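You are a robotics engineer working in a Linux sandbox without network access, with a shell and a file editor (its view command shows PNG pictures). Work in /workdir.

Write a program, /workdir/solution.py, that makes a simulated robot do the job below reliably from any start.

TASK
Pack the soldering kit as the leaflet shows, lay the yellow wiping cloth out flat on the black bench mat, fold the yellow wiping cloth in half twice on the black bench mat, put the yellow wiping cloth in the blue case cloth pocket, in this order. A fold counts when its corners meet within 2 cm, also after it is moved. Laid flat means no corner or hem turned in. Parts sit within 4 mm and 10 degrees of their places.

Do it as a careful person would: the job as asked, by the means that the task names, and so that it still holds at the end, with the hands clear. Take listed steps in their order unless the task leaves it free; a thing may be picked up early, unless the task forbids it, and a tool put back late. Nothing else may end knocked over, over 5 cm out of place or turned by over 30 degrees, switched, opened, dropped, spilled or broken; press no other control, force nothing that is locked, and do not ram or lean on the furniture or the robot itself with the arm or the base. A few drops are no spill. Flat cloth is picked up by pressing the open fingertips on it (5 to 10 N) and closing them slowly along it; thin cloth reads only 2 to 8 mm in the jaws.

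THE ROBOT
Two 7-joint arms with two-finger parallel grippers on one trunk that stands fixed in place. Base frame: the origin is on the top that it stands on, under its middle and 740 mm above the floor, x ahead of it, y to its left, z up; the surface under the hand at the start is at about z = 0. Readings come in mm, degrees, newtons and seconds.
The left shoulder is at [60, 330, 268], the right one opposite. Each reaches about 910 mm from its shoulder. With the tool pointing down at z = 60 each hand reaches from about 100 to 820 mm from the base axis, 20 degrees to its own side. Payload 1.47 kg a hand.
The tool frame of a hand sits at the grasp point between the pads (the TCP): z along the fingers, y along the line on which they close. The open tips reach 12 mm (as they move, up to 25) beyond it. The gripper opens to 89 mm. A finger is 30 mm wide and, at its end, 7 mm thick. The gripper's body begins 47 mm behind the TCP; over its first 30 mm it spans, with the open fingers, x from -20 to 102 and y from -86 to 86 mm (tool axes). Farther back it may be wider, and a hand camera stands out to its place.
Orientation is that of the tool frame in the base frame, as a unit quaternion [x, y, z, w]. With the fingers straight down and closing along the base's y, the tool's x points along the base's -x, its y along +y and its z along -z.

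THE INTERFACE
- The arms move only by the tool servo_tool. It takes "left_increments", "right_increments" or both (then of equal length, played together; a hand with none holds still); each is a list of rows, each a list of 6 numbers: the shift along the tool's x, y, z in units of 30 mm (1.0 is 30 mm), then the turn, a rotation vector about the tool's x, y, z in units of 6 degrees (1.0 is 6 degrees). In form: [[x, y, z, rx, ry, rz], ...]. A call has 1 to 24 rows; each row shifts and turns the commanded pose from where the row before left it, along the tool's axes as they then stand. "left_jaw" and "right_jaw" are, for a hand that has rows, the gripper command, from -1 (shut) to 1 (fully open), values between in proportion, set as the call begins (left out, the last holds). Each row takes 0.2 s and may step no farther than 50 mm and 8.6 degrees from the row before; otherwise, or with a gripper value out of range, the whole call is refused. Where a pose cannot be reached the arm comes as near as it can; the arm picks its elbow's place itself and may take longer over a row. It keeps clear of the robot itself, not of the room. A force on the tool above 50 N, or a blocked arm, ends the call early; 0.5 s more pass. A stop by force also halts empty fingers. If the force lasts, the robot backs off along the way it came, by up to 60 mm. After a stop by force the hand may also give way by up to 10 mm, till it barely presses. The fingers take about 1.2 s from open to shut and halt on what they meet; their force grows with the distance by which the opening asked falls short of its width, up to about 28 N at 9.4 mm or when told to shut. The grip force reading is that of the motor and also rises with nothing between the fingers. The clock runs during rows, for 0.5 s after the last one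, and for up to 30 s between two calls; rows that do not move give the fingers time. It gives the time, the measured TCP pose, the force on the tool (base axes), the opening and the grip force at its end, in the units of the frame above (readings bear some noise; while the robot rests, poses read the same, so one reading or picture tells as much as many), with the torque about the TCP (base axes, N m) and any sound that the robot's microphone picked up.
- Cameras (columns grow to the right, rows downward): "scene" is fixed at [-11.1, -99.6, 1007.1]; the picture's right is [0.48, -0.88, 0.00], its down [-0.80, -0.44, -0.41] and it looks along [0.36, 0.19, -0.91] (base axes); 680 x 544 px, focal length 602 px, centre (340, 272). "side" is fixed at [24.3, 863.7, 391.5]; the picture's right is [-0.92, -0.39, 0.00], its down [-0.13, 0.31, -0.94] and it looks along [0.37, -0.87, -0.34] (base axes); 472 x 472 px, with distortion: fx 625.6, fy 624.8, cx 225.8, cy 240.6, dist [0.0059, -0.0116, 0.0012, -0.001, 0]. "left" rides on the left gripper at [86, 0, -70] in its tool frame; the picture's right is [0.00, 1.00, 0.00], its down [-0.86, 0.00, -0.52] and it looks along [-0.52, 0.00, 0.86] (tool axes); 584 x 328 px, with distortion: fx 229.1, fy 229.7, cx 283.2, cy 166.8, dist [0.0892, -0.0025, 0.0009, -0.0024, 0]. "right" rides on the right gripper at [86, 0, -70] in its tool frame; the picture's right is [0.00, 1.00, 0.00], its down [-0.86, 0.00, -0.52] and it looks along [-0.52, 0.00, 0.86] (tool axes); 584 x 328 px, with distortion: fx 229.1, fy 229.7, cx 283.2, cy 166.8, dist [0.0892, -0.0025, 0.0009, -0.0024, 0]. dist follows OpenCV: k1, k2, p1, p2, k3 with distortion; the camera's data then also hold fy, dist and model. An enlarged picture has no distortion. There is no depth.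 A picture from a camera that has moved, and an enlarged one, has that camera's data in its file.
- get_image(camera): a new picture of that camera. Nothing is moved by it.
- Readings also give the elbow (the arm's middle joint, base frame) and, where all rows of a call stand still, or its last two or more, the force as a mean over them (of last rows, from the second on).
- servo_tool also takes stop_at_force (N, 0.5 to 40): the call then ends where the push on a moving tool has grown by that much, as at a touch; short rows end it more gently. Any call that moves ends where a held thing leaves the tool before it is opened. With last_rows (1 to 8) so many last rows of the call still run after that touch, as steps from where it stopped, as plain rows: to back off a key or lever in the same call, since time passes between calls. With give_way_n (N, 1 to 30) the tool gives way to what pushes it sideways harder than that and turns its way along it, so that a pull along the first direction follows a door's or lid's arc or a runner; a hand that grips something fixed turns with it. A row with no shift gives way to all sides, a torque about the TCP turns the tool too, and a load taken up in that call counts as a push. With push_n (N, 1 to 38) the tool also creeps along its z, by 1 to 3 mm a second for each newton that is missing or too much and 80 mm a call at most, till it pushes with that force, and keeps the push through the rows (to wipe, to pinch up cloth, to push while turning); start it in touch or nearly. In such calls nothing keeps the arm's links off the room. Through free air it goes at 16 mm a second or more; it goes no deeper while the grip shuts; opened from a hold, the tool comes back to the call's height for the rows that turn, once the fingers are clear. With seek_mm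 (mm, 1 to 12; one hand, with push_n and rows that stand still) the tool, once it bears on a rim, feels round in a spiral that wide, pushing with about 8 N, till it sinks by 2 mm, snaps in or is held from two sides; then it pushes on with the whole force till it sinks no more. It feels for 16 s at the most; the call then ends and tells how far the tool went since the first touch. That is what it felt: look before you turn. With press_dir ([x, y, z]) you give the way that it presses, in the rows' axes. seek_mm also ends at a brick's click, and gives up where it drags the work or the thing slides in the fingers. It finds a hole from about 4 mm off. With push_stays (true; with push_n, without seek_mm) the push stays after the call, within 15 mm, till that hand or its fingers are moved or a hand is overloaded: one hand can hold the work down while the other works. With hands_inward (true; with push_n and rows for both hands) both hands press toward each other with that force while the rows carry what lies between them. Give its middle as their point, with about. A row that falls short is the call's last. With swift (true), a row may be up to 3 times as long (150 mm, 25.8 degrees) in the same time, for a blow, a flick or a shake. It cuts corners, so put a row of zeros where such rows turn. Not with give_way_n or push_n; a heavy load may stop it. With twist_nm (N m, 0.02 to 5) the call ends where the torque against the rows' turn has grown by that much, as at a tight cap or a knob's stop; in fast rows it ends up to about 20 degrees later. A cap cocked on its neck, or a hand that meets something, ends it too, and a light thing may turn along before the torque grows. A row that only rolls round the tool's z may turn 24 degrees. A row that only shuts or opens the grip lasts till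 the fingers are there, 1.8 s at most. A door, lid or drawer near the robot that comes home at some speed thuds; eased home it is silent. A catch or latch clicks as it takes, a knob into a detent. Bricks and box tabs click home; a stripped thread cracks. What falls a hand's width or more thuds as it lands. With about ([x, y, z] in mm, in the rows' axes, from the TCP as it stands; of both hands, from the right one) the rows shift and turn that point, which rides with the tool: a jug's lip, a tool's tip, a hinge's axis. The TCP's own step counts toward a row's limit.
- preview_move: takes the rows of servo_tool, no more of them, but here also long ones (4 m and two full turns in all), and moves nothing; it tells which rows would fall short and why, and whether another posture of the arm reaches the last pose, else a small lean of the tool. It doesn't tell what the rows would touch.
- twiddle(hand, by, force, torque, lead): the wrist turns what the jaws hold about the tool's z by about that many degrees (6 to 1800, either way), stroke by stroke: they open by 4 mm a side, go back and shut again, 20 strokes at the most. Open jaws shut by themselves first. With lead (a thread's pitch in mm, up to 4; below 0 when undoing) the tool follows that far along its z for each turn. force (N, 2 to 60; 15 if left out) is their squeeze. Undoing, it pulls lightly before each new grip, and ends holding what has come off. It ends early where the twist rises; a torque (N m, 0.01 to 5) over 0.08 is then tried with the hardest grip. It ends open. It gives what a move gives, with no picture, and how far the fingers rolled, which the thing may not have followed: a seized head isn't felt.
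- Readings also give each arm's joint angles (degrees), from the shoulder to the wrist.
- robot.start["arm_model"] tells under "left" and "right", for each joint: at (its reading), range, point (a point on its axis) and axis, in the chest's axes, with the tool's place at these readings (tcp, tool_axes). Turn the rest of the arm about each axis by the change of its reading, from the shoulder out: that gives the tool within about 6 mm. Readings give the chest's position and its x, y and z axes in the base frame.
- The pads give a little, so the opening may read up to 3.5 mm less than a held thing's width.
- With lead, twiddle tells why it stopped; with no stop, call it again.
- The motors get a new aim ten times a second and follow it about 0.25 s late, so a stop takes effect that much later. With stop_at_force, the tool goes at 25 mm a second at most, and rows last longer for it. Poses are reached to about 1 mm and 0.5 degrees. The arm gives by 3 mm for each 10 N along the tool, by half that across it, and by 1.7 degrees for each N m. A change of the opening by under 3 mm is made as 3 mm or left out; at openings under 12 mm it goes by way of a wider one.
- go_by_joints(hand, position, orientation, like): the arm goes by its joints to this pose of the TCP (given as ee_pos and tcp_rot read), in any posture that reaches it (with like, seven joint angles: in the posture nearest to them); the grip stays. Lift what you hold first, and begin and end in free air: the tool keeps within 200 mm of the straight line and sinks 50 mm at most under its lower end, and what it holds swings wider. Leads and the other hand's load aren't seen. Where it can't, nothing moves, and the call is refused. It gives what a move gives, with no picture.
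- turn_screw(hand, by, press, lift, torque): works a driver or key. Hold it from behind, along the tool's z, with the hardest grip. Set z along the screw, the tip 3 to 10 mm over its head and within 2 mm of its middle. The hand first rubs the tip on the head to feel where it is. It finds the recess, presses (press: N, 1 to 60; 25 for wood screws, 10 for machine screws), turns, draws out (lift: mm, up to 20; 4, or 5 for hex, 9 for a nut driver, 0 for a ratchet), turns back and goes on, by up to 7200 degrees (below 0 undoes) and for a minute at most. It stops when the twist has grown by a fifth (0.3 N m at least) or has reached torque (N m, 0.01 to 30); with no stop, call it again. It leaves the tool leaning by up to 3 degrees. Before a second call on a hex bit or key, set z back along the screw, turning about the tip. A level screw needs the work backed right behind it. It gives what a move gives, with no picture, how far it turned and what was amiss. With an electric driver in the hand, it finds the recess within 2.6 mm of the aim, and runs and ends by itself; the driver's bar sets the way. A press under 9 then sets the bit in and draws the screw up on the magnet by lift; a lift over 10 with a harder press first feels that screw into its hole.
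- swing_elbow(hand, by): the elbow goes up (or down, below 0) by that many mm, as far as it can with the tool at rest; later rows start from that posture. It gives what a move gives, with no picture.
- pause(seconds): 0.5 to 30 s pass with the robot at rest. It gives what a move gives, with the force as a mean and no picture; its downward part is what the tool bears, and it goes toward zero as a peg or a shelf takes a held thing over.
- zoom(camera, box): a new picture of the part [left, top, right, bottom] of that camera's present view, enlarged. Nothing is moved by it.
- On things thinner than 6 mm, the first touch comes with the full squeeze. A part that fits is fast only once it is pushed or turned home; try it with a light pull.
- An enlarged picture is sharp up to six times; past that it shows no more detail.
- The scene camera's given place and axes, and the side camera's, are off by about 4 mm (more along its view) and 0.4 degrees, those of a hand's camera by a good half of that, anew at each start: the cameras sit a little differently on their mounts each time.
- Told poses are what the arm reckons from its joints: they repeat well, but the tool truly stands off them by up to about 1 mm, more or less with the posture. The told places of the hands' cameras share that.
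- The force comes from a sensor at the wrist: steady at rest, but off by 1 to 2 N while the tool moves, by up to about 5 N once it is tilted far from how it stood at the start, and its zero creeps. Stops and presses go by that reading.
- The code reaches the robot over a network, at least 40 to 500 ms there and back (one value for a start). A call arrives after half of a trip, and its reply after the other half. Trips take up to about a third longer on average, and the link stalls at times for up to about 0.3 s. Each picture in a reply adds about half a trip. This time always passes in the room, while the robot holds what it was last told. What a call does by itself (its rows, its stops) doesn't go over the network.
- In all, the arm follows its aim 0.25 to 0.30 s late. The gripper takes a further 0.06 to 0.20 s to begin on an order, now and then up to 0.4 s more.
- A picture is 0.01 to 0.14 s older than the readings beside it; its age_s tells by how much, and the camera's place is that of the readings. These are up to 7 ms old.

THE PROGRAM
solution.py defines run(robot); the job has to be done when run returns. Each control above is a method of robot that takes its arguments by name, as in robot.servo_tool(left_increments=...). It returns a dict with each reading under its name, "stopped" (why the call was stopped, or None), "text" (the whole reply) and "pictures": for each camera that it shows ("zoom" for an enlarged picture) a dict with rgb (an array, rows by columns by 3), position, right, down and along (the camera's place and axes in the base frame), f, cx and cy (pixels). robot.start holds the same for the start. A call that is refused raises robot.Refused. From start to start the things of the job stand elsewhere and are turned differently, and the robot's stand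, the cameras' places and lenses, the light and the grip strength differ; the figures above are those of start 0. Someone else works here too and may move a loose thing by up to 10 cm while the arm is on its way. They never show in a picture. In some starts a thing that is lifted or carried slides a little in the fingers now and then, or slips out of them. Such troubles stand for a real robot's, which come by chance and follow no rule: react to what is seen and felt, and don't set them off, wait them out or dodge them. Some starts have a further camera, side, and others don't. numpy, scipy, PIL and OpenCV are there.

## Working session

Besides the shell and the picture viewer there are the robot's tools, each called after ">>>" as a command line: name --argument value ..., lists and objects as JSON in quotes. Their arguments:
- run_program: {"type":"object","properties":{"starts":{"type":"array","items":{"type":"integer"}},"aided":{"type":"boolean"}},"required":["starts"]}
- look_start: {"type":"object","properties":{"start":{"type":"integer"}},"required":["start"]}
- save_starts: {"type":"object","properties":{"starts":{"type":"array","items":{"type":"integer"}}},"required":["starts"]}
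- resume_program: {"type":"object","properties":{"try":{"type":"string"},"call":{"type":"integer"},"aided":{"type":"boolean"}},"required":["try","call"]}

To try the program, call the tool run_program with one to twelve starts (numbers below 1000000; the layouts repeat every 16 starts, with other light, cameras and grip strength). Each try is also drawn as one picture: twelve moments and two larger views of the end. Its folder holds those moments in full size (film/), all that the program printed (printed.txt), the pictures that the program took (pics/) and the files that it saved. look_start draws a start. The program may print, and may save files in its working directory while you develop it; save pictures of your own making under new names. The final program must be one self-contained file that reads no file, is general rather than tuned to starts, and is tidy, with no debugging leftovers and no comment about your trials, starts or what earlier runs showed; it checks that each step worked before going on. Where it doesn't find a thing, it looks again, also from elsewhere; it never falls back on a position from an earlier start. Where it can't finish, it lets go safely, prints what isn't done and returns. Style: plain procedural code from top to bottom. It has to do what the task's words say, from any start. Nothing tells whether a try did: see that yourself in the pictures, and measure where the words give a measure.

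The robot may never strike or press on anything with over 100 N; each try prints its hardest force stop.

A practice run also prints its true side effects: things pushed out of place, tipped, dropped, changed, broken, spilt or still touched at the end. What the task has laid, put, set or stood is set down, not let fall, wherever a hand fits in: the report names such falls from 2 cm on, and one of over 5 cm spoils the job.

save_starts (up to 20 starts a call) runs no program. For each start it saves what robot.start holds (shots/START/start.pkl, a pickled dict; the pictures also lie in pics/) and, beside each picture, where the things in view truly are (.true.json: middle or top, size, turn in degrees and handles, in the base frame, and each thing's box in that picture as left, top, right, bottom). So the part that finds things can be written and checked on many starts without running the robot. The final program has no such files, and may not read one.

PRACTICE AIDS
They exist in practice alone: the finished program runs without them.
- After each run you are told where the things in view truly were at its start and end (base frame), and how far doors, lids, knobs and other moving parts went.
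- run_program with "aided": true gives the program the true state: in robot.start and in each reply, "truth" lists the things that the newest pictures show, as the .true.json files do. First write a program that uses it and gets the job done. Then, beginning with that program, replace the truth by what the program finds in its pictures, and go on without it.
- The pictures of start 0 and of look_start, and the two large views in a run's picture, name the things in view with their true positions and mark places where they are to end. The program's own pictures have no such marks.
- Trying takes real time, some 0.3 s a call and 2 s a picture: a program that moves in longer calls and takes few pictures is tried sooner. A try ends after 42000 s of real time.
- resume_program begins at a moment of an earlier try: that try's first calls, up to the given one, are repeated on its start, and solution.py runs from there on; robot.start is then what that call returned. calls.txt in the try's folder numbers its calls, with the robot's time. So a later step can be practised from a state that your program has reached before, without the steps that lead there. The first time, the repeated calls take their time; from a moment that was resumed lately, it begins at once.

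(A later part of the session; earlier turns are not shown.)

```bash
cd /workdir && cat src/c_find.py src/e_look.py
```

```text
# ---------------------------------------------------------------- finding things

BENCH_CORNER, BENCH_SIZE = np.array([60, -750]), np.array([560, 1500])


def find_pattern(view, image, pattern, height):
    """The level pose at which a weight pattern (4 mm cells) best matches an image of a view."""
    corner = BENCH_CORNER - 200
    plan = bench_map(view, image, corner, tuple((BENCH_SIZE + 400) // 4), 4, height)
    middle = (np.array(pattern.shape[::-1]) - 1) / 2
    best = -np.inf, None
    for angle in range(-24, 25, 3):
        turned = cv2.warpAffine(pattern, cv2.getRotationMatrix2D(tuple(middle), angle, 1), pattern.shape[::-1])
        _, score, _, (column, row) = cv2.minMaxLoc(cv2.matchTemplate(plan, turned, cv2.TM_CCORR))
        if score > best[0]:
            best = score, frame((*(corner + 4 * (np.array([row, column]) + middle[::-1])), 0), turn('z', angle))
    return best[1]


def pattern_cells(half):
    """The x and y of a pattern's cells, with room to turn it."""
    axis = np.arange(-max(half) - 60, max(half) + 61, 4.0)
    return np.meshgrid(axis, axis, indexing='ij')


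def find_case(view, solids=()):
    x, y = pattern_cells(CASE_HALF)
    inside = (np.abs(x) < CASE_HALF[0]) & (np.abs(y) < CASE_HALF[1])
    near = (np.abs(x) < CASE_HALF[0] + 24) & (np.abs(y) < CASE_HALF[1] + 24)
    blue = inside & (x > HIGH_FOAM_X[1])
    for part in PARTS.values():
        cx, cy, *half = part['recess']
        if len(half) == 1:
            blue |= np.hypot(x - cx, y - cy) < half[0]
        else:
            blue |= (np.abs(x - cx) < half[0]) & (np.abs(y - cy) < half[1])
    guess = find_pattern(view, mask(view, 'blue'), np.where(blue, 1, -1.0 * near).astype(np.float32), LOW_FOAM)
    pose, _, support = snap([view], case_edges(solids), guess, (20, 20, 3, .3, .3, 5), 12)
    return frame((*pose[:2, 3], 0), turn('z', heading(pose))), support


def mat_edges(case):
    return level_edges('mat', *rectangle(0, 0, *MAT_HALF, MAT_TOP, 30), [block_around(case, CASE_HALF, CASE_RIM)])


def find_mat(view, case):
    x, y = pattern_cells(MAT_HALF)
    depth = np.minimum(MAT_HALF[0] - np.abs(x), MAT_HALF[1] - np.abs(y))
    pattern = np.select([depth > 50, depth > 0, depth > -24], [.3, 1, -1], 0).astype(np.float32)
    dark = mask(view, 'mat') * (1 - cover(view, [block_around(case, CASE_HALF, CASE_RIM)])) + .5 * mask(view, 'yellow')
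    pose, _, support = snap([view], mat_edges(case), find_pattern(view, dark, pattern, MAT_TOP), (20, 20, 0, 0, 0, 5), 12)
    return pose, support


def likeness(view, name, poses):
    """For each pose, how well the part's colours fill its outline and end there."""
    ways = lathe((0, 1))[::2, :2]
    scores = []
    for colour, vertices in PARTS[name]['pieces']:
        vertices = vertices[::4] if len(vertices) > 8 else vertices
        world = np.einsum('pij,vj->pvi', poses[:, :3, :3], vertices) + poses[:, None, :3, 3]
        pixels = project(view, world)
        middle = pixels.mean(1, keepdims=True)
        axis = np.linalg.svd(pixels - middle, full_matrices=False)
        stretch = np.einsum('dk,pk,pkj->pdj', ways, 1 / (axis.S + 1e-6), axis.Vh)
        rim = np.take_along_axis(pixels, (stretch @ pixels.transpose(0, 2, 1)).argmax(2)[..., None], 1)
        rim = (rim + np.roll(rim, 2, 1)) / 2
        outer = rim + unit(stretch + np.roll(stretch, 2, 1)) * 6 * pixels_per_mm(view, world.mean(1))[:, None, None]
        inner = np.concatenate([middle + (rim - middle) * share for share in (.65, .87)], 1)
        image = mask(view, colour)
        score = np.clip(sample(image, inner).mean(1) - sample(image, outer).mean(1), -1, 1)
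        score = np.abs(score) if colour == 'steel' else score
        scores.append(score * in_view(view, middle[:, 0]))
    return scores[0] if len(scores) == 1 else .7 * scores[0] + .3 * np.mean(scores[1:], 0)


def postures(name, tipped):
    """The rotations in which a part rests: its usual one, or those after it has tipped over."""
    if is_brush(name):
        return [] if tipped else [turn('y', 90)]
    return [turn('y', 90)] if tipped else [np.eye(3)]


def resting(name, rotation):
    """The pose of a part that rests in this rotation with its middle over the origin."""
    points = hull_of(name) @ rotation.T
    return frame((*-points.mean(0)[:2], -points[:, 2].min()), rotation)


def find_part(view, name, places, tipped=False):
    """The pose of a part that rests at one of these places, and how sure that is (0 to 1)."""
    colour, vertices = PARTS[name]['pieces'][0]
    best = None, 0.0
    for posture in postures(name, tipped):
        level = resting(name, posture)
        middle = apply(level, vertices.mean(0))
        centres = places + [0, 0, middle[2]]
        pixels = project(view, centres)
        centres = centres[in_view(view, pixels) & (sample(mask(view, colour), pixels) > .3)]
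        if not len(centres):
            continue
        spins = [0] if is_round(name) and not is_lying(level) else range(0, 360 if is_round(name) else 180, 12)
        poses = []
        for spin in spins:
            batch = np.repeat([frame(rotation=turn('z', spin)) @ frame(-middle) @ level], len(centres), 0)
            batch[:, :3, 3] += centres
            poses.append(batch)
        scores = np.concatenate([likeness(view, name, batch) for batch in poses])
        poses, centres = np.concatenate(poses), np.tile(centres, (len(spins), 1))
        for _ in range(3):
            index = scores.argmax()
            if scores[index] < .2:
                break
            best = surer(best, refit(view, name, head_first(view, name, poses[index]), 5))
            scores[np.linalg.norm(centres - centres[index], axis=1) < 20] = 0
    return best


def surer(first, second):
    return second if second[1] > first[1] else first


def head_first(view, name, pose):
    """A lying brush's pose, turned end for end if its bright stem is rather at the other end of the handle."""
    if not is_brush(name):
        return pose
    shades = np.log(view['rgb'].mean(2) + 10)
    poses = [levelled(name, pose), levelled(name, pose) @ frame((0, 0, BRUSH_HANDLE), turn('x', 180))]
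    marks = []
    for each in poses:
        strip = lattice([0], np.arange(-3, 3.1), BRUSH_HANDLE + np.arange(3, 13))
        pixels = [project(view, apply(each, strip + [0, side, 0])) for side in (0, 5, -5)]
        middle, left, right = (sample(shades, line).reshape(7, -1) for line in pixels)
        mark = np.median(middle - np.maximum(left, right), axis=1).max() - .3
        facing = unit(view['pose'][:3, 3] - apply(each, (0, 0, BRUSH_HANDLE))) @ each[:3, 2]
        marks.append(mark if facing > -.45 and in_view(view, pixels[0]).all() else max(mark, 0))
    return poses[int(marks[1] > marks[0] + .08)]


def levelled(name, pose):
    """A lying part's pose, spun about its own axis till its x points up."""
    if not is_lying(pose):
        return pose
    across = unit(np.cross(pose[:3, 2], [0, 0, 1]))
    return frame(pose[:3, 3], np.column_stack([np.cross(across, pose[:3, 2]), across, pose[:3, 2]]))


def refit(view, name, pose, reach, uneven=False):
    """Fits a resting part near a pose. Returns its pose and how sure that is."""
    level = np.abs(pose[2, :3]) < .5
    freedom = np.r_[np.where(level, 10, uneven), np.where(level, uneven, 10)]
    if is_round(name):
        freedom[5] = 0
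    pose, _, support = snap([view], part_edges(name), pose, freedom, reach)
    return pose, support * float(ramp(likeness(view, name, pose[None])[0], .3, .5))


def outline_match(view, name, pose, poses):
    """For each of some poses near a given one, how much of the part's outline lies on edges in the picture."""
    shades = np.log(view['rgb'] + 12)
    last = np.array(shades.shape[1::-1]) - 1
    matches = []
    for _, points, normals in part_edges(name)(view, pose):
        seen = in_view(view, project(view, apply(pose, points)), 12)
        points, normals = points[seen], normals[seen]
        pixels = project(view, np.einsum('pij,vj->pvi', poses[:, :3, :3], points) + poses[:, None, :3, 3])
        across = normals * .6 * pixels_per_mm(view, apply(pose, points))[:, None]
        inner, outer = (np.clip(pixels + side * across, 0, last).astype(int) for side in (-1, 1))
        step = np.linalg.norm(shades[inner[..., 1], inner[..., 0]] - shades[outer[..., 1], outer[..., 0]], axis=-1)
        matches.append(step / (step + .25))
    matches = np.hstack(matches)
    return matches.sum(1) / max(matches.shape[1], 1)

# ---------------------------------------------------------------- looking

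def take(job, camera, around=None):
    """A new view from a camera, enlarged around some points if they are given."""
    if around is None:
        picture = job['robot'].get_image(camera=camera)['pictures'][camera]
    else:
        whole = job['cameras'][camera]
        mounted = tool(job, camera) @ whole['pose'] if camera in HANDS else whole['pose']
        pixels, size = project(whole, around, mounted), np.array(whole['rgb'].shape[1::-1])
        half = np.minimum(max(*(np.ptp(pixels, axis=0) / size), 1 / 6), 1) * size / 2
        middle = np.clip((pixels.min(0) + pixels.max(0)) / 2, half, size - half)
        box = [int(value) for value in np.r_[middle - half, middle + half]]
        picture = job['robot'].zoom(camera=camera, box=box)['pictures']['zoom']
    return prepare(picture, job['gains'][camera], job['mounts'][camera])


def hiding(job, hand=None):
    """The solids that may hide some of the case: the parts and a looking hand's fingers."""
    solids = [apply(pose, hull_of(name)) for name, pose in job['parts'].items()]
    if hand in HANDS:
        solids += list(apply(tool(job, hand), box_corners(hand_boxes(opening(job, hand))[:6])))
    return solids


def view_stance(hand, place, yaw, height):
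    """A stance from which the hand's camera looks down on a place."""
    back = turn('z', yaw) @ [.4 * (height + 70) - 86, 0, 0]
    return np.r_[place[:2] - back[:2], height, yaw, 0, 0]


def survey_case(job):
    """Finds the case and the mat, and with the case sets the cameras' errors right."""
    park(job)
    case = mat = None, 0
    for hand, y in ((None, 0), ('left', 300), ('left', 0), ('right', -300)):
        if hand:
            move(job, {hand: np.array([270, y, 380, 0, 0, 0.0])})
        view = take(job, hand or 'scene')
        park(job)
        case = surer(case, find_case(view))
        mat = surer(mat, find_mat(view, case[0])) if case[1] else mat
        if min(case[1], mat[1]) > .35:
            break
    if min(case[1], mat[1]) < .25:
        raise Unfinished('the case or the mat was not found')
    job['case'], job['mat'] = case[0], mat[0]

    foam = job['case'] @ frame((-80, 0, 0))
    views = []
    for yaw in (180, 90, 0):
        travel(job, 'left', view_stance('left', np.maximum(foam[:3, 3], [285, -np.inf, 0]), yaw, 175))
        views.append(take(job, 'left', block_around(foam, (105, 115), HIGH_FOAM)))
    guess = find_case(views[-1])[0]
    job['case'], mount, support = snap(views, case_edges(), guess, (20, 20, 0, 0, 0, 5), 10, (2, 2, 2, .2, .2, .2))
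    if support < .6:
        raise Unfinished('the case could not be measured')
    job['mounts']['left'] = mount
    park(job)
    calibrate(job, 'scene', (4, 4, 6, .4, .4, .4))
    travel(job, 'right', (*apply(job['case'], (-50, -150, 170)), -90, 45, 0))
    calibrate(job, 'right', (2, 2, 2, .2, .2, .2))


def calibrate(job, camera, freedom):
    view = take(job, camera, block_around(job['case'] @ frame((-70, 0, 0)), (115, 115), HIGH_FOAM))
    for reach in (20, 30, 12, 45):
        _, mount, support = snap([view], case_edges(hiding(job, camera)), job['case'], (0,) * 6, reach, freedom)
        log('calibrate', camera, support, mount[:3, 3])
        if support > .6:
            job['mounts'][camera] = job['mounts'][camera] @ mount
            return


def survey_mat(job):
    """Measures the cleared mat from close by, and with it sets the scene camera's error right once more."""
    park(job, ['right'])
    views, edges = [], mat_edges(job['case'])
    for y, yaw in ((-70, 0), (130, 90), (30, 180)):
        travel(job, 'left', view_stance('left', apply(job['mat'], (0, y, 0)), yaw, 250))
        views.append(take(job, 'left', block_around(job['mat'], np.add(MAT_HALF, 20), MAT_TOP)))
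    mat, _, support = snap(views, edges, job['mat'], (10, 10, 0, 0, 0, 2), 12, (1, 1, 1, .2, .2, .2))
    park(job)
    view = take(job, 'scene', block_around(job['mat'], np.add(MAT_HALF, 40), MAT_TOP))
    _, mount, agreement = snap([view], edges, mat, (0,) * 6, 12, (4, 4, 6, .4, .4, .4))
    log('mat', job['mat'][:2, 3], mat[:2, 3], heading(mat), support, agreement)
    if min(support, agreement) > .4:
        job['mat'], job['mounts']['scene'] = mat, job['mounts']['scene'] @ mount


def loose(job):
    return [name for name in PARTS if name not in job['packed']]


def resting_places(job, name):
    """Where a loose part may be: on or near the mat, after a fall also on the case, but not in another part."""
    places = lattice(*[np.arange(c, c + s, 3.0) for c, s in zip(BENCH_CORNER, BENCH_SIZE)], [MAT_TOP])
    x, y, _ = apply(np.linalg.inv(job['mat']), places).T
    possible = (x > -MAT_HALF[0] - 120) & (x < MAT_HALF[0] + 30) & (np.abs(y) < MAT_HALF[1] + 120)
    local = apply(np.linalg.inv(job['case']), places)
    on_case = (np.abs(local[:, :2]) < CASE_HALF).all(1)
    places[on_case, 2] = case_height(local[on_case]) - 2
    places = places[np.where(on_case, name in job['dropped'], possible)]
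    for each, pose in job['parts'].items():
        if each != name:
            for point in apply(pose, lattice([0], [0], np.linspace(10, PARTS[each]['size'][2] - 10, 8))):
                places = places[np.linalg.norm(places[:, :2] - point[:2], axis=1) > 15]
    return places


def track(job, view, name, least=.45):
    """Updates a part's pose from a view. Returns whether the view shows the part."""
    known = job['parts'].get(name)
    shown = known is not None and in_view(view, project(view, known[:3, 3]))
    found = refit(view, name, known, 5) if shown else (None, 0)
    if found[1] < (.9 if name in job['dropped'] else .6):
        places = resting_places(job, name)
        found = surer(found, find_part(view, name, places))
        if name in job['dropped'] or is_round(name) and found[1] < .3:
            found = surer(found, find_part(view, name, places, tipped=True))
    if .2 < found[1] < .6:
        pose, sure = refit(view, name, found[0], 5, uneven=True)
        found = surer(found, (pose, sure - .1))
    if found[1] > least:
        job['parts'][name] = head_first(view, name, found[0])
    return found[1] > least


def track_case(job, view, camera):
    """The case's pose as a view shows it, or None. A case that has shifted is noted, with what it holds."""
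    edges = case_edges(hiding(job, camera))
    case, _, support = snap([view], edges, job['case'], (4, 4, 1.5, .2, .2, 1), 5)
    if support < .45 and camera == 'scene':
        case, support = find_case(view, hiding(job))
    log('  case', support, case[:3, 3] - job['case'][:3, 3])
    if support < .45:
        return None
    if np.linalg.norm((case - job['case'])[:2, 3]) > 3.5:
        job['case'] = frame((*case[:2, 3], 0), turn('z', heading(case)))
        job['parts'].update({name: seat(name, job['case']) for name in job['packed']})
    return case


def lookouts(job):
    """Views of the mat and of the case from the hands' cameras, taken one by one as they are asked for."""
    for hand, base, place, yaw in (('left', 'mat', (-70, 30), 90), ('right', 'mat', (-70, -60), -90),
                                   ('left', 'mat', (0, 0), 0), ('left', 'case', (0, 0), 90)):
        park(job, [other(hand)])
        travel(job, hand, view_stance(hand, apply(job[base], (*place, 0)), yaw, 230))
        yield take(job, hand)


def survey_parts(job, names):
    """Finds the named parts, from the scene camera or else from the hands' cameras. Returns the missing ones."""
    park(job)
    track_case(job, take(job, 'scene', block_around(job['case'], np.add(CASE_HALF, 100), 60)), 'scene')
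    view = take(job, 'scene', block_around(job['mat'] @ frame((-20, 0, 0)), np.add(MAT_HALF, 30), 60))
    job['mat'] = surer((job['mat'], .3), find_mat(view, job['case']))[0]
    cloth = bench_map(view, mask(view, 'yellow'), BENCH_CORNER, tuple(BENCH_SIZE // 8), 8, 10) > .5
    cells = np.argwhere(cv2.morphologyEx(cloth.astype(np.uint8), cv2.MORPH_OPEN, np.ones((9, 9))))
    job['cloth'] = np.c_[cells * 8 + BENCH_CORNER, np.full(len(cells), 12)]
    missing = [name for name in names if not track(job, view, name)]
    for view in lookouts(job) if missing else ():
        missing = [name for name in missing if not track(job, view, name)]
        if not missing:
            break
    return missing
```

```bash
cd /workdir; ls; wc -l src/*; cat build.sh; cat /tmp/e.py
```

```text
bak
build.sh
cl.sh
cl2.sh
cl3.sh
cl4.sh
cl5.sh
col.py
dev.py
dry.py
e0.py
e1.py
e10.py
e11.py
e12.py
e13.py
e14.py
e1c.py
e2.py
e3.py
e4.py
e5.py
e6.py
e7.py
e8.py
e9z.py
ed.py
ex.sh
exp.py
f1.py
f10.py
f11.py
f12.py
f13.py
f14.py
f15.py
f3.py
f4.py
f5.py
f6.py
f7.py
f8.py
f9.py
fitcase.py
go.sh
go2.sh
h14.py
lib0.py
mock.py
mont.py
p1.py
p2.py
pics
plan.py
qc.py
res.sh
res2.sh
rr.py
runs
shots
show.sh
solution.py
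sp.py
spc.sh
src
st.sh
start0
t1.py
t10.py
t11.py
t2.py
t20.py
t21.py
t22.py
t23.py
t24.py
t25.py
t26.py
t27.py
t28.py
t3.py
t30.py
t31.py
t32.py
t33.py
t34.py
t35.py
t36.py
t4.py
t40.py
t41.py
t42.py
t43.py
t44.py
t45.py
t5.py
t50.py
t51.py
t52.py
t53.py
t54.py
t6.py
t60.py
t61.py
t62.py
t63.py
t7.py
t70.py
t71.py
t72.py
t8.py
t9.py
tr.py
truth.py
v
vis0.py
  146 src/a_head.py
  230 src/b_vision.py
  173 src/c_find.py
  292 src/d_motion.py
  168 src/e_look.py
  387 src/f_pack.py
  514 src/g_cloth.py
   29 src/y_run.py
   44 src/z_dev.py
 1983 total
#!/bin/sh
# build.sh [extra file]: development build (with logging); the final one leaves out z_dev
cd /workdir; cat src/[a-z]_*.py $1 > solution.py; python3 -c "import solution"
VARIANTS = [
 dict(along2=45, irons=[(27,'i')], reach4=50, soft=1),
 dict(along2=58, irons=[(58,'i'),(17,'i')], reach4=58),
 dict(along2=70, pre=1, irons=[(70,'i'),(17,'i')], reach4=66, soft=1),
 dict(along2=45, irons=[(50,'i'),(17,'i')], reach4=58, off4=-12),
 dict(along2=58, irons=[(17,'i')], reach4=66, off4=-12, soft=1),
 dict(along2=58, pre=1, irons=[(22,'i')], reach4=50, off4=-12)]
```

```bash
cd /workdir; cat src/a_head.py src/b_vision.py src/c_find.py
```

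```text
"""Packs the soldering kit, lays the wiping cloth flat, folds it twice and stows it.

Lengths are in mm and angles in degrees. A thing's pose is a 4 x 4 matrix. A hand's
stance is (x, y, z, yaw, tilt, roll): at zero the fingers point down and the hand camera
is on the robot's side; a positive tilt raises the camera.
"""
import functools
import itertools
import math

import cv2
import numpy as np
from scipy.ndimage import gaussian_filter1d, map_coordinates
from scipy.optimize import least_squares
from scipy.spatial import KDTree
from scipy.spatial.transform import Rotation


# ---------------------------------------------------------------- geometry

def turn(axis, degrees):
    return Rotation.from_euler(axis, degrees, degrees=True).as_matrix()


def frame(place=(0, 0, 0), rotation=np.eye(3)):
    pose = np.eye(4)
    pose[:3, :3], pose[:3, 3] = rotation, place
    return pose


def apply(pose, points):
    return np.asarray(points, float) @ pose[:3, :3].T + pose[:3, 3]


def nudge(steps):
    """The pose for a small shift and rotation vector, or the poses for rows of them."""
    poses = np.zeros(steps.shape[:-1] + (4, 4)) + np.eye(4)
    poses[..., :3, :3] = Rotation.from_rotvec(steps[..., 3:], degrees=True).as_matrix()
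    poses[..., :3, 3] = steps[..., :3]
    return poses


def heading(pose):
    return math.degrees(math.atan2(pose[1, 0], pose[0, 0]))


def unit(vectors):
    return vectors / (np.linalg.norm(vectors, axis=-1, keepdims=True) + 1e-9)


def lattice(*axes):
    return np.stack(np.meshgrid(*axes, indexing='ij'), -1).reshape(-1, len(axes)).astype(float)


def lathe(*rings):
    """Vertices of a round body from its (height, radius) rings."""
    a = np.linspace(0, 2 * np.pi, 32, endpoint=False)
    return np.vstack([np.c_[r * np.cos(a), r * np.sin(a), 0 * a + z] for z, r in rings])


def brick(x, y, z):
    """Vertices of a box that stands on the origin."""
    return lattice([-x / 2, x / 2], [-y / 2, y / 2], [0, z])


def block_around(pose, half, height):
    return apply(pose, brick(2 * half[0], 2 * half[1], height))


# ---------------------------------------------------------------- the things of the job

# Each part: its coloured convex pieces, its size, its recess in the case and the height
# on it that the fingertips reach down to. They are listed in the leaflet's order.
PARTS = {
    'gel bottle': dict(
        pieces=[('blue', lathe((62, 11), (75, 11), (76, 10))),
                ('white', lathe((0, 15.7), (1, 16.5), (57, 16.5), (62, 11.5)))],
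        size=(33, 33, 76), recess=(-30.2, 12.9, 18.2), tips=40),
    'gas can': dict(
        pieces=[('orange', lathe((0, 18.8), (1, 19.7), (84, 19.7), (90, 14))),
                ('black', lathe((90, 12.4), (105, 12.4), (106, 11.4)))],
        size=(40, 40, 106), recess=(-30.2, 73.9, 21.3), tips=55),
    'red brush': dict(
        pieces=[('red', lathe((0, 9.7), (2, 11.2), (69, 11.2), (72, 9))), ('steel', lathe((96, 8.2), (120, 8.2)))],
        size=(22, 22, 120), recess=(-30.2, -38.1, 12.2), tips=40),
    'blue brush': dict(
        pieces=[('blue', lathe((0, 9.7), (2, 11.2), (69, 11.2), (72, 9))), ('steel', lathe((96, 10.4), (120, 10.4)))],
        size=(22, 22, 120), recess=(-30.2, -82, 12.2), tips=40),
    'tape spool': dict(
        pieces=[('white', lathe((22, 20.8), (23.2, 20.8), (24, 20))), ('red', lathe((2, 20.4), (22, 20.4))),
                ('black', lathe((24, 11.4)))],
        size=(41, 41, 24), recess=(-92.2, -73, 22.1), tips=12),
    'solder reel': dict(
        pieces=[('green', lathe((39, 23.3), (41, 23.3), (42, 22.3))), ('green', lathe((0, 23.2), (3, 23.2)))],
        size=(47, 47, 42), recess=(-92.2, -4.1, 24.7), tips=18),
    'flux tin': dict(
        pieces=[('ochre', lathe((23, 26.2), (30, 26.2), (31, 25.2)))],
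        size=(52, 52, 31), recess=(-92.2, 69.8, 27.4), tips=15),
    'olive box': dict(
        pieces=[('tan', brick(31.6, 55.6, 27.8))],
        size=(32, 56, 28), recess=(-149.1, -55, 17.5, 29.5), tips=14),
    'abrasive block': dict(
        pieces=[('brown', brick(31.4, 77.4, 25.7))],
        size=(32, 78, 26), recess=(-149.1, 47.8, 17.5, 40.5), tips=13),
}
BRUSH_HANDLE = 72
CASE_HALF = (180, 110)
CASE_WALL = 4
CASE_RIM = 38
CASE_FLOOR = 4
HIGH_FOAM, LOW_FOAM = 36, 18
HIGH_FOAM_X = (-57.4, -3.4)
MAT_HALF = (167.5, 190)
MAT_TOP = 2

# Each colour's hue and its tolerance.
COLOURS = {'orange': (26, 10), 'red': (2, 13), 'brown': (10, 13), 'tan': (36, 11), 'ochre': (42, 9),
           'yellow': (48, 11), 'green': (140, 28), 'blue': (218, 20)}


def is_round(name):
    return len(PARTS[name]['recess']) == 3


def is_brush(name):
    return name.endswith('brush')


def is_lying(pose):
    return abs(pose[2, 2]) < .5


def foam_top(name):
    return HIGH_FOAM if PARTS[name]['recess'][0] > HIGH_FOAM_X[0] else LOW_FOAM


def seat(name, case):
    """The pose of a part when it sits in its recess."""
    return case @ frame((*PARTS[name]['recess'][:2], CASE_FLOOR))


def hull_of(name):
    """Vertices of the plain solid that encloses a part."""
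    x, y, z = PARTS[name]['size']
    return lathe((0, x / 2), (z, x / 2)) if is_round(name) else brick(x, y, z)


# ---------------------------------------------------------------- pictures

def white_gains(rgb):
    """Channel gains that turn a camera's greys neutral."""
    pixels = rgb.reshape(-1, 3)[::7].astype(float) + 1
    gains = np.ones(3)
    for share in (50, 40, 30):
        lit = pixels[(pixels.max(1) > 60) & (pixels.max(1) < 245)]
        tint = np.ptp(lit * gains, axis=1) / lit.max(1)
        grey = lit[tint <= np.percentile(tint, share)]
        gains = np.median(grey.mean(1, keepdims=True) / grey, 0)
    return gains


def prepare(picture, gains, mount):
    """A view: the picture in neutral colours, with its camera's corrected pose."""
    view = {key: picture[key] for key in ('f', 'cx', 'cy')}
    view['fy'] = picture.get('fy', picture['f'])
    view['dist'] = picture.get('dist', np.zeros(5))
    axes = np.column_stack([picture['right'], picture['down'], picture['along']])
    view['pose'] = frame(picture['position'], axes) @ mount
    view['rgb'] = cv2.GaussianBlur((picture['rgb'] * gains).astype(np.float32), (0, 0), 0.8)
    view['masks'] = {}
    return view


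def project(view, points, camera=None):
    camera = view['pose'] if camera is None else camera
    local = (np.asarray(points, float) - camera[:3, 3]) @ camera[:3, :3]
    depth = np.maximum(local[..., 2], 1)
    x, y = np.clip(local[..., 0] / depth, -3, 3), np.clip(local[..., 1] / depth, -3, 3)
    k1, k2, p1, p2, k3 = view['dist']
    r2 = x * x + y * y
    radial = 1 + r2 * (k1 + r2 * (k2 + r2 * k3))
    u = x * radial + 2 * p1 * x * y + p2 * (r2 + 2 * x * x)
    v = y * radial + p1 * (r2 + 2 * y * y) + 2 * p2 * x * y
    return np.stack([view['f'] * u + view['cx'], view['fy'] * v + view['cy']], -1)


def in_view(view, pixels, margin=2):
    return ((pixels > margin) & (pixels < np.array(view['rgb'].shape[1::-1]) - margin)).all(-1)


def pixels_per_mm(view, points):
    return view['f'] / np.maximum((points - view['pose'][:3, 3]) @ view['pose'][:3, 2], 20)


def ramp(value, middle, width):
    return np.clip((value - middle) / width + 0.5, 0, 1)


def mask(view, colour):
    """How much each pixel has the colour; a clear difference amounts to about 1."""
    if colour not in view['masks']:
        rgb = view['rgb']
        top, low = rgb.max(2), rgb.min(2)
        if colour in ('white', 'steel'):
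            value = np.log(low + 10) / 1.3
        elif colour == 'black':
            value = -np.log(top + 10) / 1.3
        elif colour == 'mat':
            value = ramp(-top / (np.percentile(top, 6) + 5), -1.4, .4)
        elif colour == 'not foam':
            red = rgb[..., 0] - 0.6 * np.maximum(rgb[..., 2] - rgb[..., 0], 0)
            value = -np.sqrt(np.maximum(red, 14)) / 3.5
        else:
            hue, tolerance = COLOURS[colour]
            off = np.abs((cv2.cvtColor(rgb, cv2.COLOR_RGB2HSV)[..., 0] - hue + 180) % 360 - 180)
            value = ramp(-off, -tolerance, 6) * ramp((top - low) / (top + 40), .26, .16)
        view['masks'][colour] = value.astype(np.float32)
    return view['masks'][colour]


def sample(image, pixels):
    return map_coordinates(image, [pixels[..., 1] - .5, pixels[..., 0] - .5], order=1, mode='nearest')


def bench_map(view, image, corner, shape, step, height):
    """The picture laid onto a level plane: rows run along x and columns along y."""
    points = lattice(np.arange(shape[0]) * step + corner[0], np.arange(shape[1]) * step + corner[1], [height])
    pixels = project(view, points)
    return (sample(image, pixels) * in_view(view, pixels)).reshape(shape).astype(np.float32)


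def cover(view, solids):
    """The pixels that these convex solids hide."""
    hidden = np.zeros(view['rgb'].shape[:2], np.float32)
    for vertices in solids:
        cv2.fillConvexPoly(hidden, cv2.convexHull(project(view, vertices).astype(np.int32)), 1)
    return hidden


# ---------------------------------------------------------------- fitting models to edges

def outline(view, pose, vertices):
    """Points along a convex solid's outline (own frame), with outward normals in the picture."""
    pixels = project(view, apply(pose, vertices)).astype(np.float32)
    ring = cv2.convexHull(pixels, returnPoints=False)[:, 0]
    ring = np.r_[ring, ring[0]]
    along = np.r_[0, np.cumsum(np.linalg.norm(np.diff(vertices[ring], axis=0), axis=1))]
    marks = np.arange(1, along[-1], 2.0)
    if not len(marks):
        return np.empty((0, 3)), np.empty((0, 2))
    points, ahead = (np.column_stack([np.interp(marks + shift, along, axis, period=along[-1])
                                      for axis in vertices[ring].T]) for shift in (-0.2, 0.2))
    here = project(view, apply(pose, points))
    normals = unit(project(view, apply(pose, ahead)) - here) @ [[0, -1], [1, 0]]
    return points, normals * np.sign(((here - pixels.mean(0)) * normals).sum(1, keepdims=True))


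def part_edges(name):
    """A function that lists the part's visible edges as (colour, points, normals)."""
    def edges(view, pose):
        pieces = sorted(PARTS[name]['pieces'],
                        key=lambda piece: np.linalg.norm(apply(pose, piece[1].mean(0)) - view['pose'][:3, 3]))
        found = []
        for index, (colour, vertices) in enumerate(pieces):
            points, normals = outline(view, pose, vertices)
            pixels = project(view, apply(pose, points))
            free = sample(cover(view, [apply(pose, near) for _, near in pieces[:index]]), pixels) < .5
            found.append((colour, points[free], normals[free]))
        return found
    return edges


def level_edges(colour, points, outward, solids=()):
    """The same for level edges; outward points away from the colour."""
    def edges(view, pose):
        here = project(view, apply(pose, points))
        normals = unit(project(view, apply(pose, points + np.cross(outward, [0, 0, 1]))) - here) @ [[0, -1], [1, 0]]
        normals *= np.sign(((project(view, apply(pose, points + outward)) - here) * normals).sum(1, keepdims=True))
        free = sample(cv2.dilate(cover(view, solids), np.ones((7, 7))), here) < .5
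        return [(colour, points[free], normals[free])]
    return edges


def rectangle(x, y, half_x, half_y, z, count=10):
    """Points on a level rectangle's sides, and their outward directions."""
    t = np.linspace(-.85, .85, count)
    sides = [(np.c_[0 * t + s, t], [s, 0, 0]) for s in (-1, 1)] + [(np.c_[t, 0 * t + s], [0, s, 0]) for s in (-1, 1)]
    points = np.vstack([np.c_[side * [half_x, half_y] + [x, y], 0 * t + z] for side, _ in sides])
    return points, np.repeat([way for _, way in sides], count, 0).astype(float)


def case_edges(solids=()):
    """The rims of the recesses and of the foam."""
    points, outward = [], []
    for name, part in PARTS.items():
        x, y, *half = part['recess']
        if is_round(name):
            spokes = lathe((0, 1))
            rim = spokes * half[0] + [x, y, foam_top(name)], spokes
        else:
            rim = rectangle(x, y, *half, foam_top(name))
        points.append(rim[0])
        outward.append(rim[1])
    inner_x, inner_y = np.array(CASE_HALF) - CASE_WALL
    step, pocket = HIGH_FOAM_X
    for near, far, z in ((-inner_x, step, LOW_FOAM), (step, pocket, HIGH_FOAM)):
        rim, ways = rectangle((near + far) / 2, 0, (far - near) / 2, inner_y, z, 14)
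        keep = np.abs(rim[:, 0] - step) > 1
        points.append(rim[keep])
        outward.append(-ways[keep])
    return level_edges('not foam', np.vstack(points), np.vstack(outward), solids)


def match_edges(view, pose, edges, reach):
    """Where the picture shows each model edge, within reach (mm) of where it is expected."""
    steps = np.linspace(-1, 1, 41)
    found, expected = [], 0
    for colour, points, normals in edges(view, pose):
        world = apply(pose, points)
        scale = pixels_per_mm(view, world)
        span = np.maximum(reach * scale, 2.5)
        here = project(view, world)
        lines = here[:, None] + normals[:, None] * (span[:, None] * steps)[..., None]
        seen = in_view(view, lines).all(1)
        way = normals[:, None]
        gap = way * np.maximum(2.5, .12 * span)[:, None, None]
        fall = sample(mask(view, colour), lines - gap) - sample(mask(view, colour), lines + gap)
        fall = np.abs(fall) if colour == 'steel' else fall
        gap = way * np.maximum(.7, .04 * span)[:, None, None]
        contrast = np.linalg.norm([sample(channel, lines - gap) - sample(channel, lines + gap)
                                   for channel in view['rgb'].transpose(2, 0, 1)], axis=0)
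        merit = gaussian_filter1d(np.clip(fall, 0, .4) * contrast, 1, axis=1) * (1 - .3 * steps ** 2)
        best = merit.argmax(1)
        rows = np.arange(len(points))
        good = seen & (fall[rows, best] > .15) & (best > 0) & (best < len(steps) - 1)
        found.append((points[good], lines[rows, best][good], (normals / scale[:, None])[good]))
        expected += seen.sum()
    return [np.concatenate(column) for column in zip(*found)], expected


def snap(views, edges, pose, freedom, reach, mount_freedom=(0,) * 6, pivot=np.eye(4)):
    """Fits a model to the edges in some views of one camera.

    freedom tells how far the pose may be off along and about the axes of a pivot on the model,
    mount_freedom the same for the camera. Returns the pose, the camera's correction and the share of
    the model's edges that the pictures bear out.
    """
    spread = np.r_[freedom, mount_freedom].astype(float)
    free = spread > 0

    def unpack(x):
        step = np.zeros(12)
        step[free] = x * spread[free]
        return pose @ pivot @ nudge(step[:6]) @ np.linalg.inv(pivot), nudge(step[6:])

    def misfit(x, matches):
        fitted, mount = unpack(x)
        return np.concatenate([((project(view, apply(fitted, points), view['pose'] @ mount) - pixels) * normals).sum(1)
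                               for view, ((points, pixels, normals), _) in zip(views, matches)])

    x = np.zeros(free.sum())
    for window in [reach] + [w for w in (10, 7, 5, 3.5, 2.5, 1.5) if w <= reach] + [1.5]:
        fitted, mount = unpack(x)
        matches = [match_edges({**view, 'pose': view['pose'] @ mount}, fitted, edges, window) for view in views]
        if sum(len(match[0][0]) for match in matches) < 12:
            return pose, np.eye(4), 0.0
        soft = window / 5

        def residuals(x):
            off = misfit(x, matches)
            return np.r_[np.sign(off) * np.sqrt(np.log1p((off / soft) ** 2)), x]
        x = least_squares(residuals, x, diff_step=None, max_nfev=25).x
    tolerance = max(0.7, 0.8 / float(pixels_per_mm(views[0], pose[:3, 3])))
    support = (np.abs(misfit(x, matches)) < tolerance).sum() / max(sum(match[1] for match in matches), 30)
    return (*unpack(x), float(support))


# ---------------------------------------------------------------- finding things

BENCH_CORNER, BENCH_SIZE = np.array([60, -750]), np.array([560, 1500])


def find_pattern(view, image, pattern, height):
    """The level pose at which a weight pattern (4 mm cells) best matches an image of a view."""
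    corner = BENCH_CORNER - 200
    plan = bench_map(view, image, corner, tuple((BENCH_SIZE + 400) // 4), 4, height)
    middle = (np.array(pattern.shape[::-1]) - 1) / 2
    best = -np.inf, None
    for angle in range(-24, 25, 3):
        turned = cv2.warpAffine(pattern, cv2.getRotationMatrix2D(tuple(middle), angle, 1), pattern.shape[::-1])
        _, score, _, (column, row) = cv2.minMaxLoc(cv2.matchTemplate(plan, turned, cv2.TM_CCORR))
        if score > best[0]:
            best = score, frame((*(corner + 4 * (np.array([row, column]) + middle[::-1])), 0), turn('z', angle))
    return best[1]


def pattern_cells(half):
    """The x and y of a pattern's cells, with room to turn it."""
    axis = np.arange(-max(half) - 60, max(half) + 61, 4.0)
    return np.meshgrid(axis, axis, indexing='ij')


def find_case(view, solids=()):
    x, y = pattern_cells(CASE_HALF)
    inside = (np.abs(x) < CASE_HALF[0]) & (np.abs(y) < CASE_HALF[1])
    near = (np.abs(x) < CASE_HALF[0] + 24) & (np.abs(y) < CASE_HALF[1] + 24)
    blue = inside & (x > HIGH_FOAM_X[1])
    for part in PARTS.values():
        cx, cy, *half = part['recess']
        if len(half) == 1:
            blue |= np.hypot(x - cx, y - cy) < half[0]
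        else:
            blue |= (np.abs(x - cx) < half[0]) & (np.abs(y - cy) < half[1])
    guess = find_pattern(view, mask(view, 'blue'), np.where(blue, 1, -1.0 * near).astype(np.float32), LOW_FOAM)
    pose, _, support = snap([view], case_edges(solids), guess, (20, 20, 3, .3, .3, 5), 12)
    return frame((*pose[:2, 3], 0), turn('z', heading(pose))), support


def mat_edges(case):
    return level_edges('mat', *rectangle(0, 0, *MAT_HALF, MAT_TOP, 30), [block_around(case, CASE_HALF, CASE_RIM)])


def find_mat(view, case):
    x, y = pattern_cells(MAT_HALF)
    depth = np.minimum(MAT_HALF[0] - np.abs(x), MAT_HALF[1] - np.abs(y))
    pattern = np.select([depth > 50, depth > 0, depth > -24], [.3, 1, -1], 0).astype(np.float32)
    dark = mask(view, 'mat') * (1 - cover(view, [block_around(case, CASE_HALF, CASE_RIM)])) + .5 * mask(view, 'yellow')
    pose, _, support = snap([view], mat_edges(case), find_pattern(view, dark, pattern, MAT_TOP), (20, 20, 0, 0, 0, 5), 12)
    return pose, support


def likeness(view, name, poses):
    """For each pose, how well the part's colours fill its outline and end there."""
    ways = lathe((0, 1))[::2, :2]
    scores = []
    for colour, vertices in PARTS[name]['pieces']:
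        vertices = vertices[::4] if len(vertices) > 8 else vertices
        world = np.einsum('pij,vj->pvi', poses[:, :3, :3], vertices) + poses[:, None, :3, 3]
        pixels = project(view, world)
        middle = pixels.mean(1, keepdims=True)
        axis = np.linalg.svd(pixels - middle, full_matrices=False)
        stretch = np.einsum('dk,pk,pkj->pdj', ways, 1 / (axis.S + 1e-6), axis.Vh)
        rim = np.take_along_axis(pixels, (stretch @ pixels.transpose(0, 2, 1)).argmax(2)[..., None], 1)
        rim = (rim + np.roll(rim, 2, 1)) / 2
        outer = rim + unit(stretch + np.roll(stretch, 2, 1)) * 6 * pixels_per_mm(view, world.mean(1))[:, None, None]
        inner = np.concatenate([middle + (rim - middle) * share for share in (.65, .87)], 1)
        image = mask(view, colour)
        score = np.clip(sample(image, inner).mean(1) - sample(image, outer).mean(1), -1, 1)
        score = np.abs(score) if colour == 'steel' else score
        scores.append(score * in_view(view, middle[:, 0]))
    return scores[0] if len(scores) == 1 else .7 * scores[0] + .3 * np.mean(scores[1:], 0)


def postures(name, tipped):
    """The rotations in which a part rests: its usual one, or those after it has tipped over."""
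    if is_brush(name):
        return [] if tipped else [turn('y', 90)]
    return [turn('y', 90)] if tipped else [np.eye(3)]


def resting(name, rotation):
    """The pose of a part that rests in this rotation with its middle over the origin."""
    points = hull_of(name) @ rotation.T
    return frame((*-points.mean(0)[:2], -points[:, 2].min()), rotation)


def find_part(view, name, places, tipped=False):
    """The pose of a part that rests at one of these places, and how sure that is (0 to 1)."""
    colour, vertices = PARTS[name]['pieces'][0]
    best = None, 0.0
    for posture in postures(name, tipped):
        level = resting(name, posture)
        middle = apply(level, vertices.mean(0))
        centres = places + [0, 0, middle[2]]
        pixels = project(view, centres)
        centres = centres[in_view(view, pixels) & (sample(mask(view, colour), pixels) > .3)]
        if not len(centres):
            continue
        spins = [0] if is_round(name) and not is_lying(level) else range(0, 360 if is_round(name) else 180, 12)
        poses = []
        for spin in spins:
            batch = np.repeat([frame(rotation=turn('z', spin)) @ frame(-middle) @ level], len(centres), 0)
            batch[:, :3, 3] += centres
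            poses.append(batch)
        scores = np.concatenate([likeness(view, name, batch) for batch in poses])
        poses, centres = np.concatenate(poses), np.tile(centres, (len(spins), 1))
        for _ in range(3):
            index = scores.argmax()
            if scores[index] < .2:
                break
            best = surer(best, refit(view, name, head_first(view, name, poses[index]), 5))
            scores[np.linalg.norm(centres - centres[index], axis=1) < 20] = 0
    return best


def surer(first, second):
    return second if second[1] > first[1] else first


def head_first(view, name, pose):
    """A lying brush's pose, turned end for end if its bright stem is rather at the other end of the handle."""
    if not is_brush(name):
        return pose
    shades = np.log(view['rgb'].mean(2) + 10)
    poses = [levelled(name, pose), levelled(name, pose) @ frame((0, 0, BRUSH_HANDLE), turn('x', 180))]
    marks = []
    for each in poses:
        strip = lattice([0], np.arange(-3, 3.1), BRUSH_HANDLE + np.arange(3, 13))
        pixels = [project(view, apply(each, strip + [0, side, 0])) for side in (0, 5, -5)]
        middle, left, right = (sample(shades, line).reshape(7, -1) for line in pixels)
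        mark = np.median(middle - np.maximum(left, right), axis=1).max() - .3
        facing = unit(view['pose'][:3, 3] - apply(each, (0, 0, BRUSH_HANDLE))) @ each[:3, 2]
        marks.append(mark if facing > -.45 and in_view(view, pixels[0]).all() else max(mark, 0))
    return poses[int(marks[1] > marks[0] + .08)]


def levelled(name, pose):
    """A lying part's pose, spun about its own axis till its x points up."""
    if not is_lying(pose):
        return pose
    across = unit(np.cross(pose[:3, 2], [0, 0, 1]))
    return frame(pose[:3, 3], np.column_stack([np.cross(across, pose[:3, 2]), across, pose[:3, 2]]))


def refit(view, name, pose, reach, uneven=False):
    """Fits a resting part near a pose. Returns its pose and how sure that is."""
    level = np.abs(pose[2, :3]) < .5
    freedom = np.r_[np.where(level, 10, uneven), np.where(level, uneven, 10)]
    if is_round(name):
        freedom[5] = 0
    pose, _, support = snap([view], part_edges(name), pose, freedom, reach)
    return pose, support * float(ramp(likeness(view, name, pose[None])[0], .3, .5))


def outline_match(view, name, pose, poses):
    """For each of some poses near a given one, how much of the part's outline lies on edges in the picture."""
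    shades = np.log(view['rgb'] + 12)
    last = np.array(shades.shape[1::-1]) - 1
    matches = []
    for _, points, normals in part_edges(name)(view, pose):
        seen = in_view(view, project(view, apply(pose, points)), 12)
        points, normals = points[seen], normals[seen]
        pixels = project(view, np.einsum('pij,vj->pvi', poses[:, :3, :3], points) + poses[:, None, :3, 3])
        across = normals * .6 * pixels_per_mm(view, apply(pose, points))[:, None]
        inner, outer = (np.clip(pixels + side * across, 0, last).astype(int) for side in (-1, 1))
        step = np.linalg.norm(shades[inner[..., 1], inner[..., 0]] - shades[outer[..., 1], outer[..., 0]], axis=-1)
        matches.append(step / (step + .25))
    matches = np.hstack(matches)
    return matches.sum(1) / max(matches.shape[1], 1)
```

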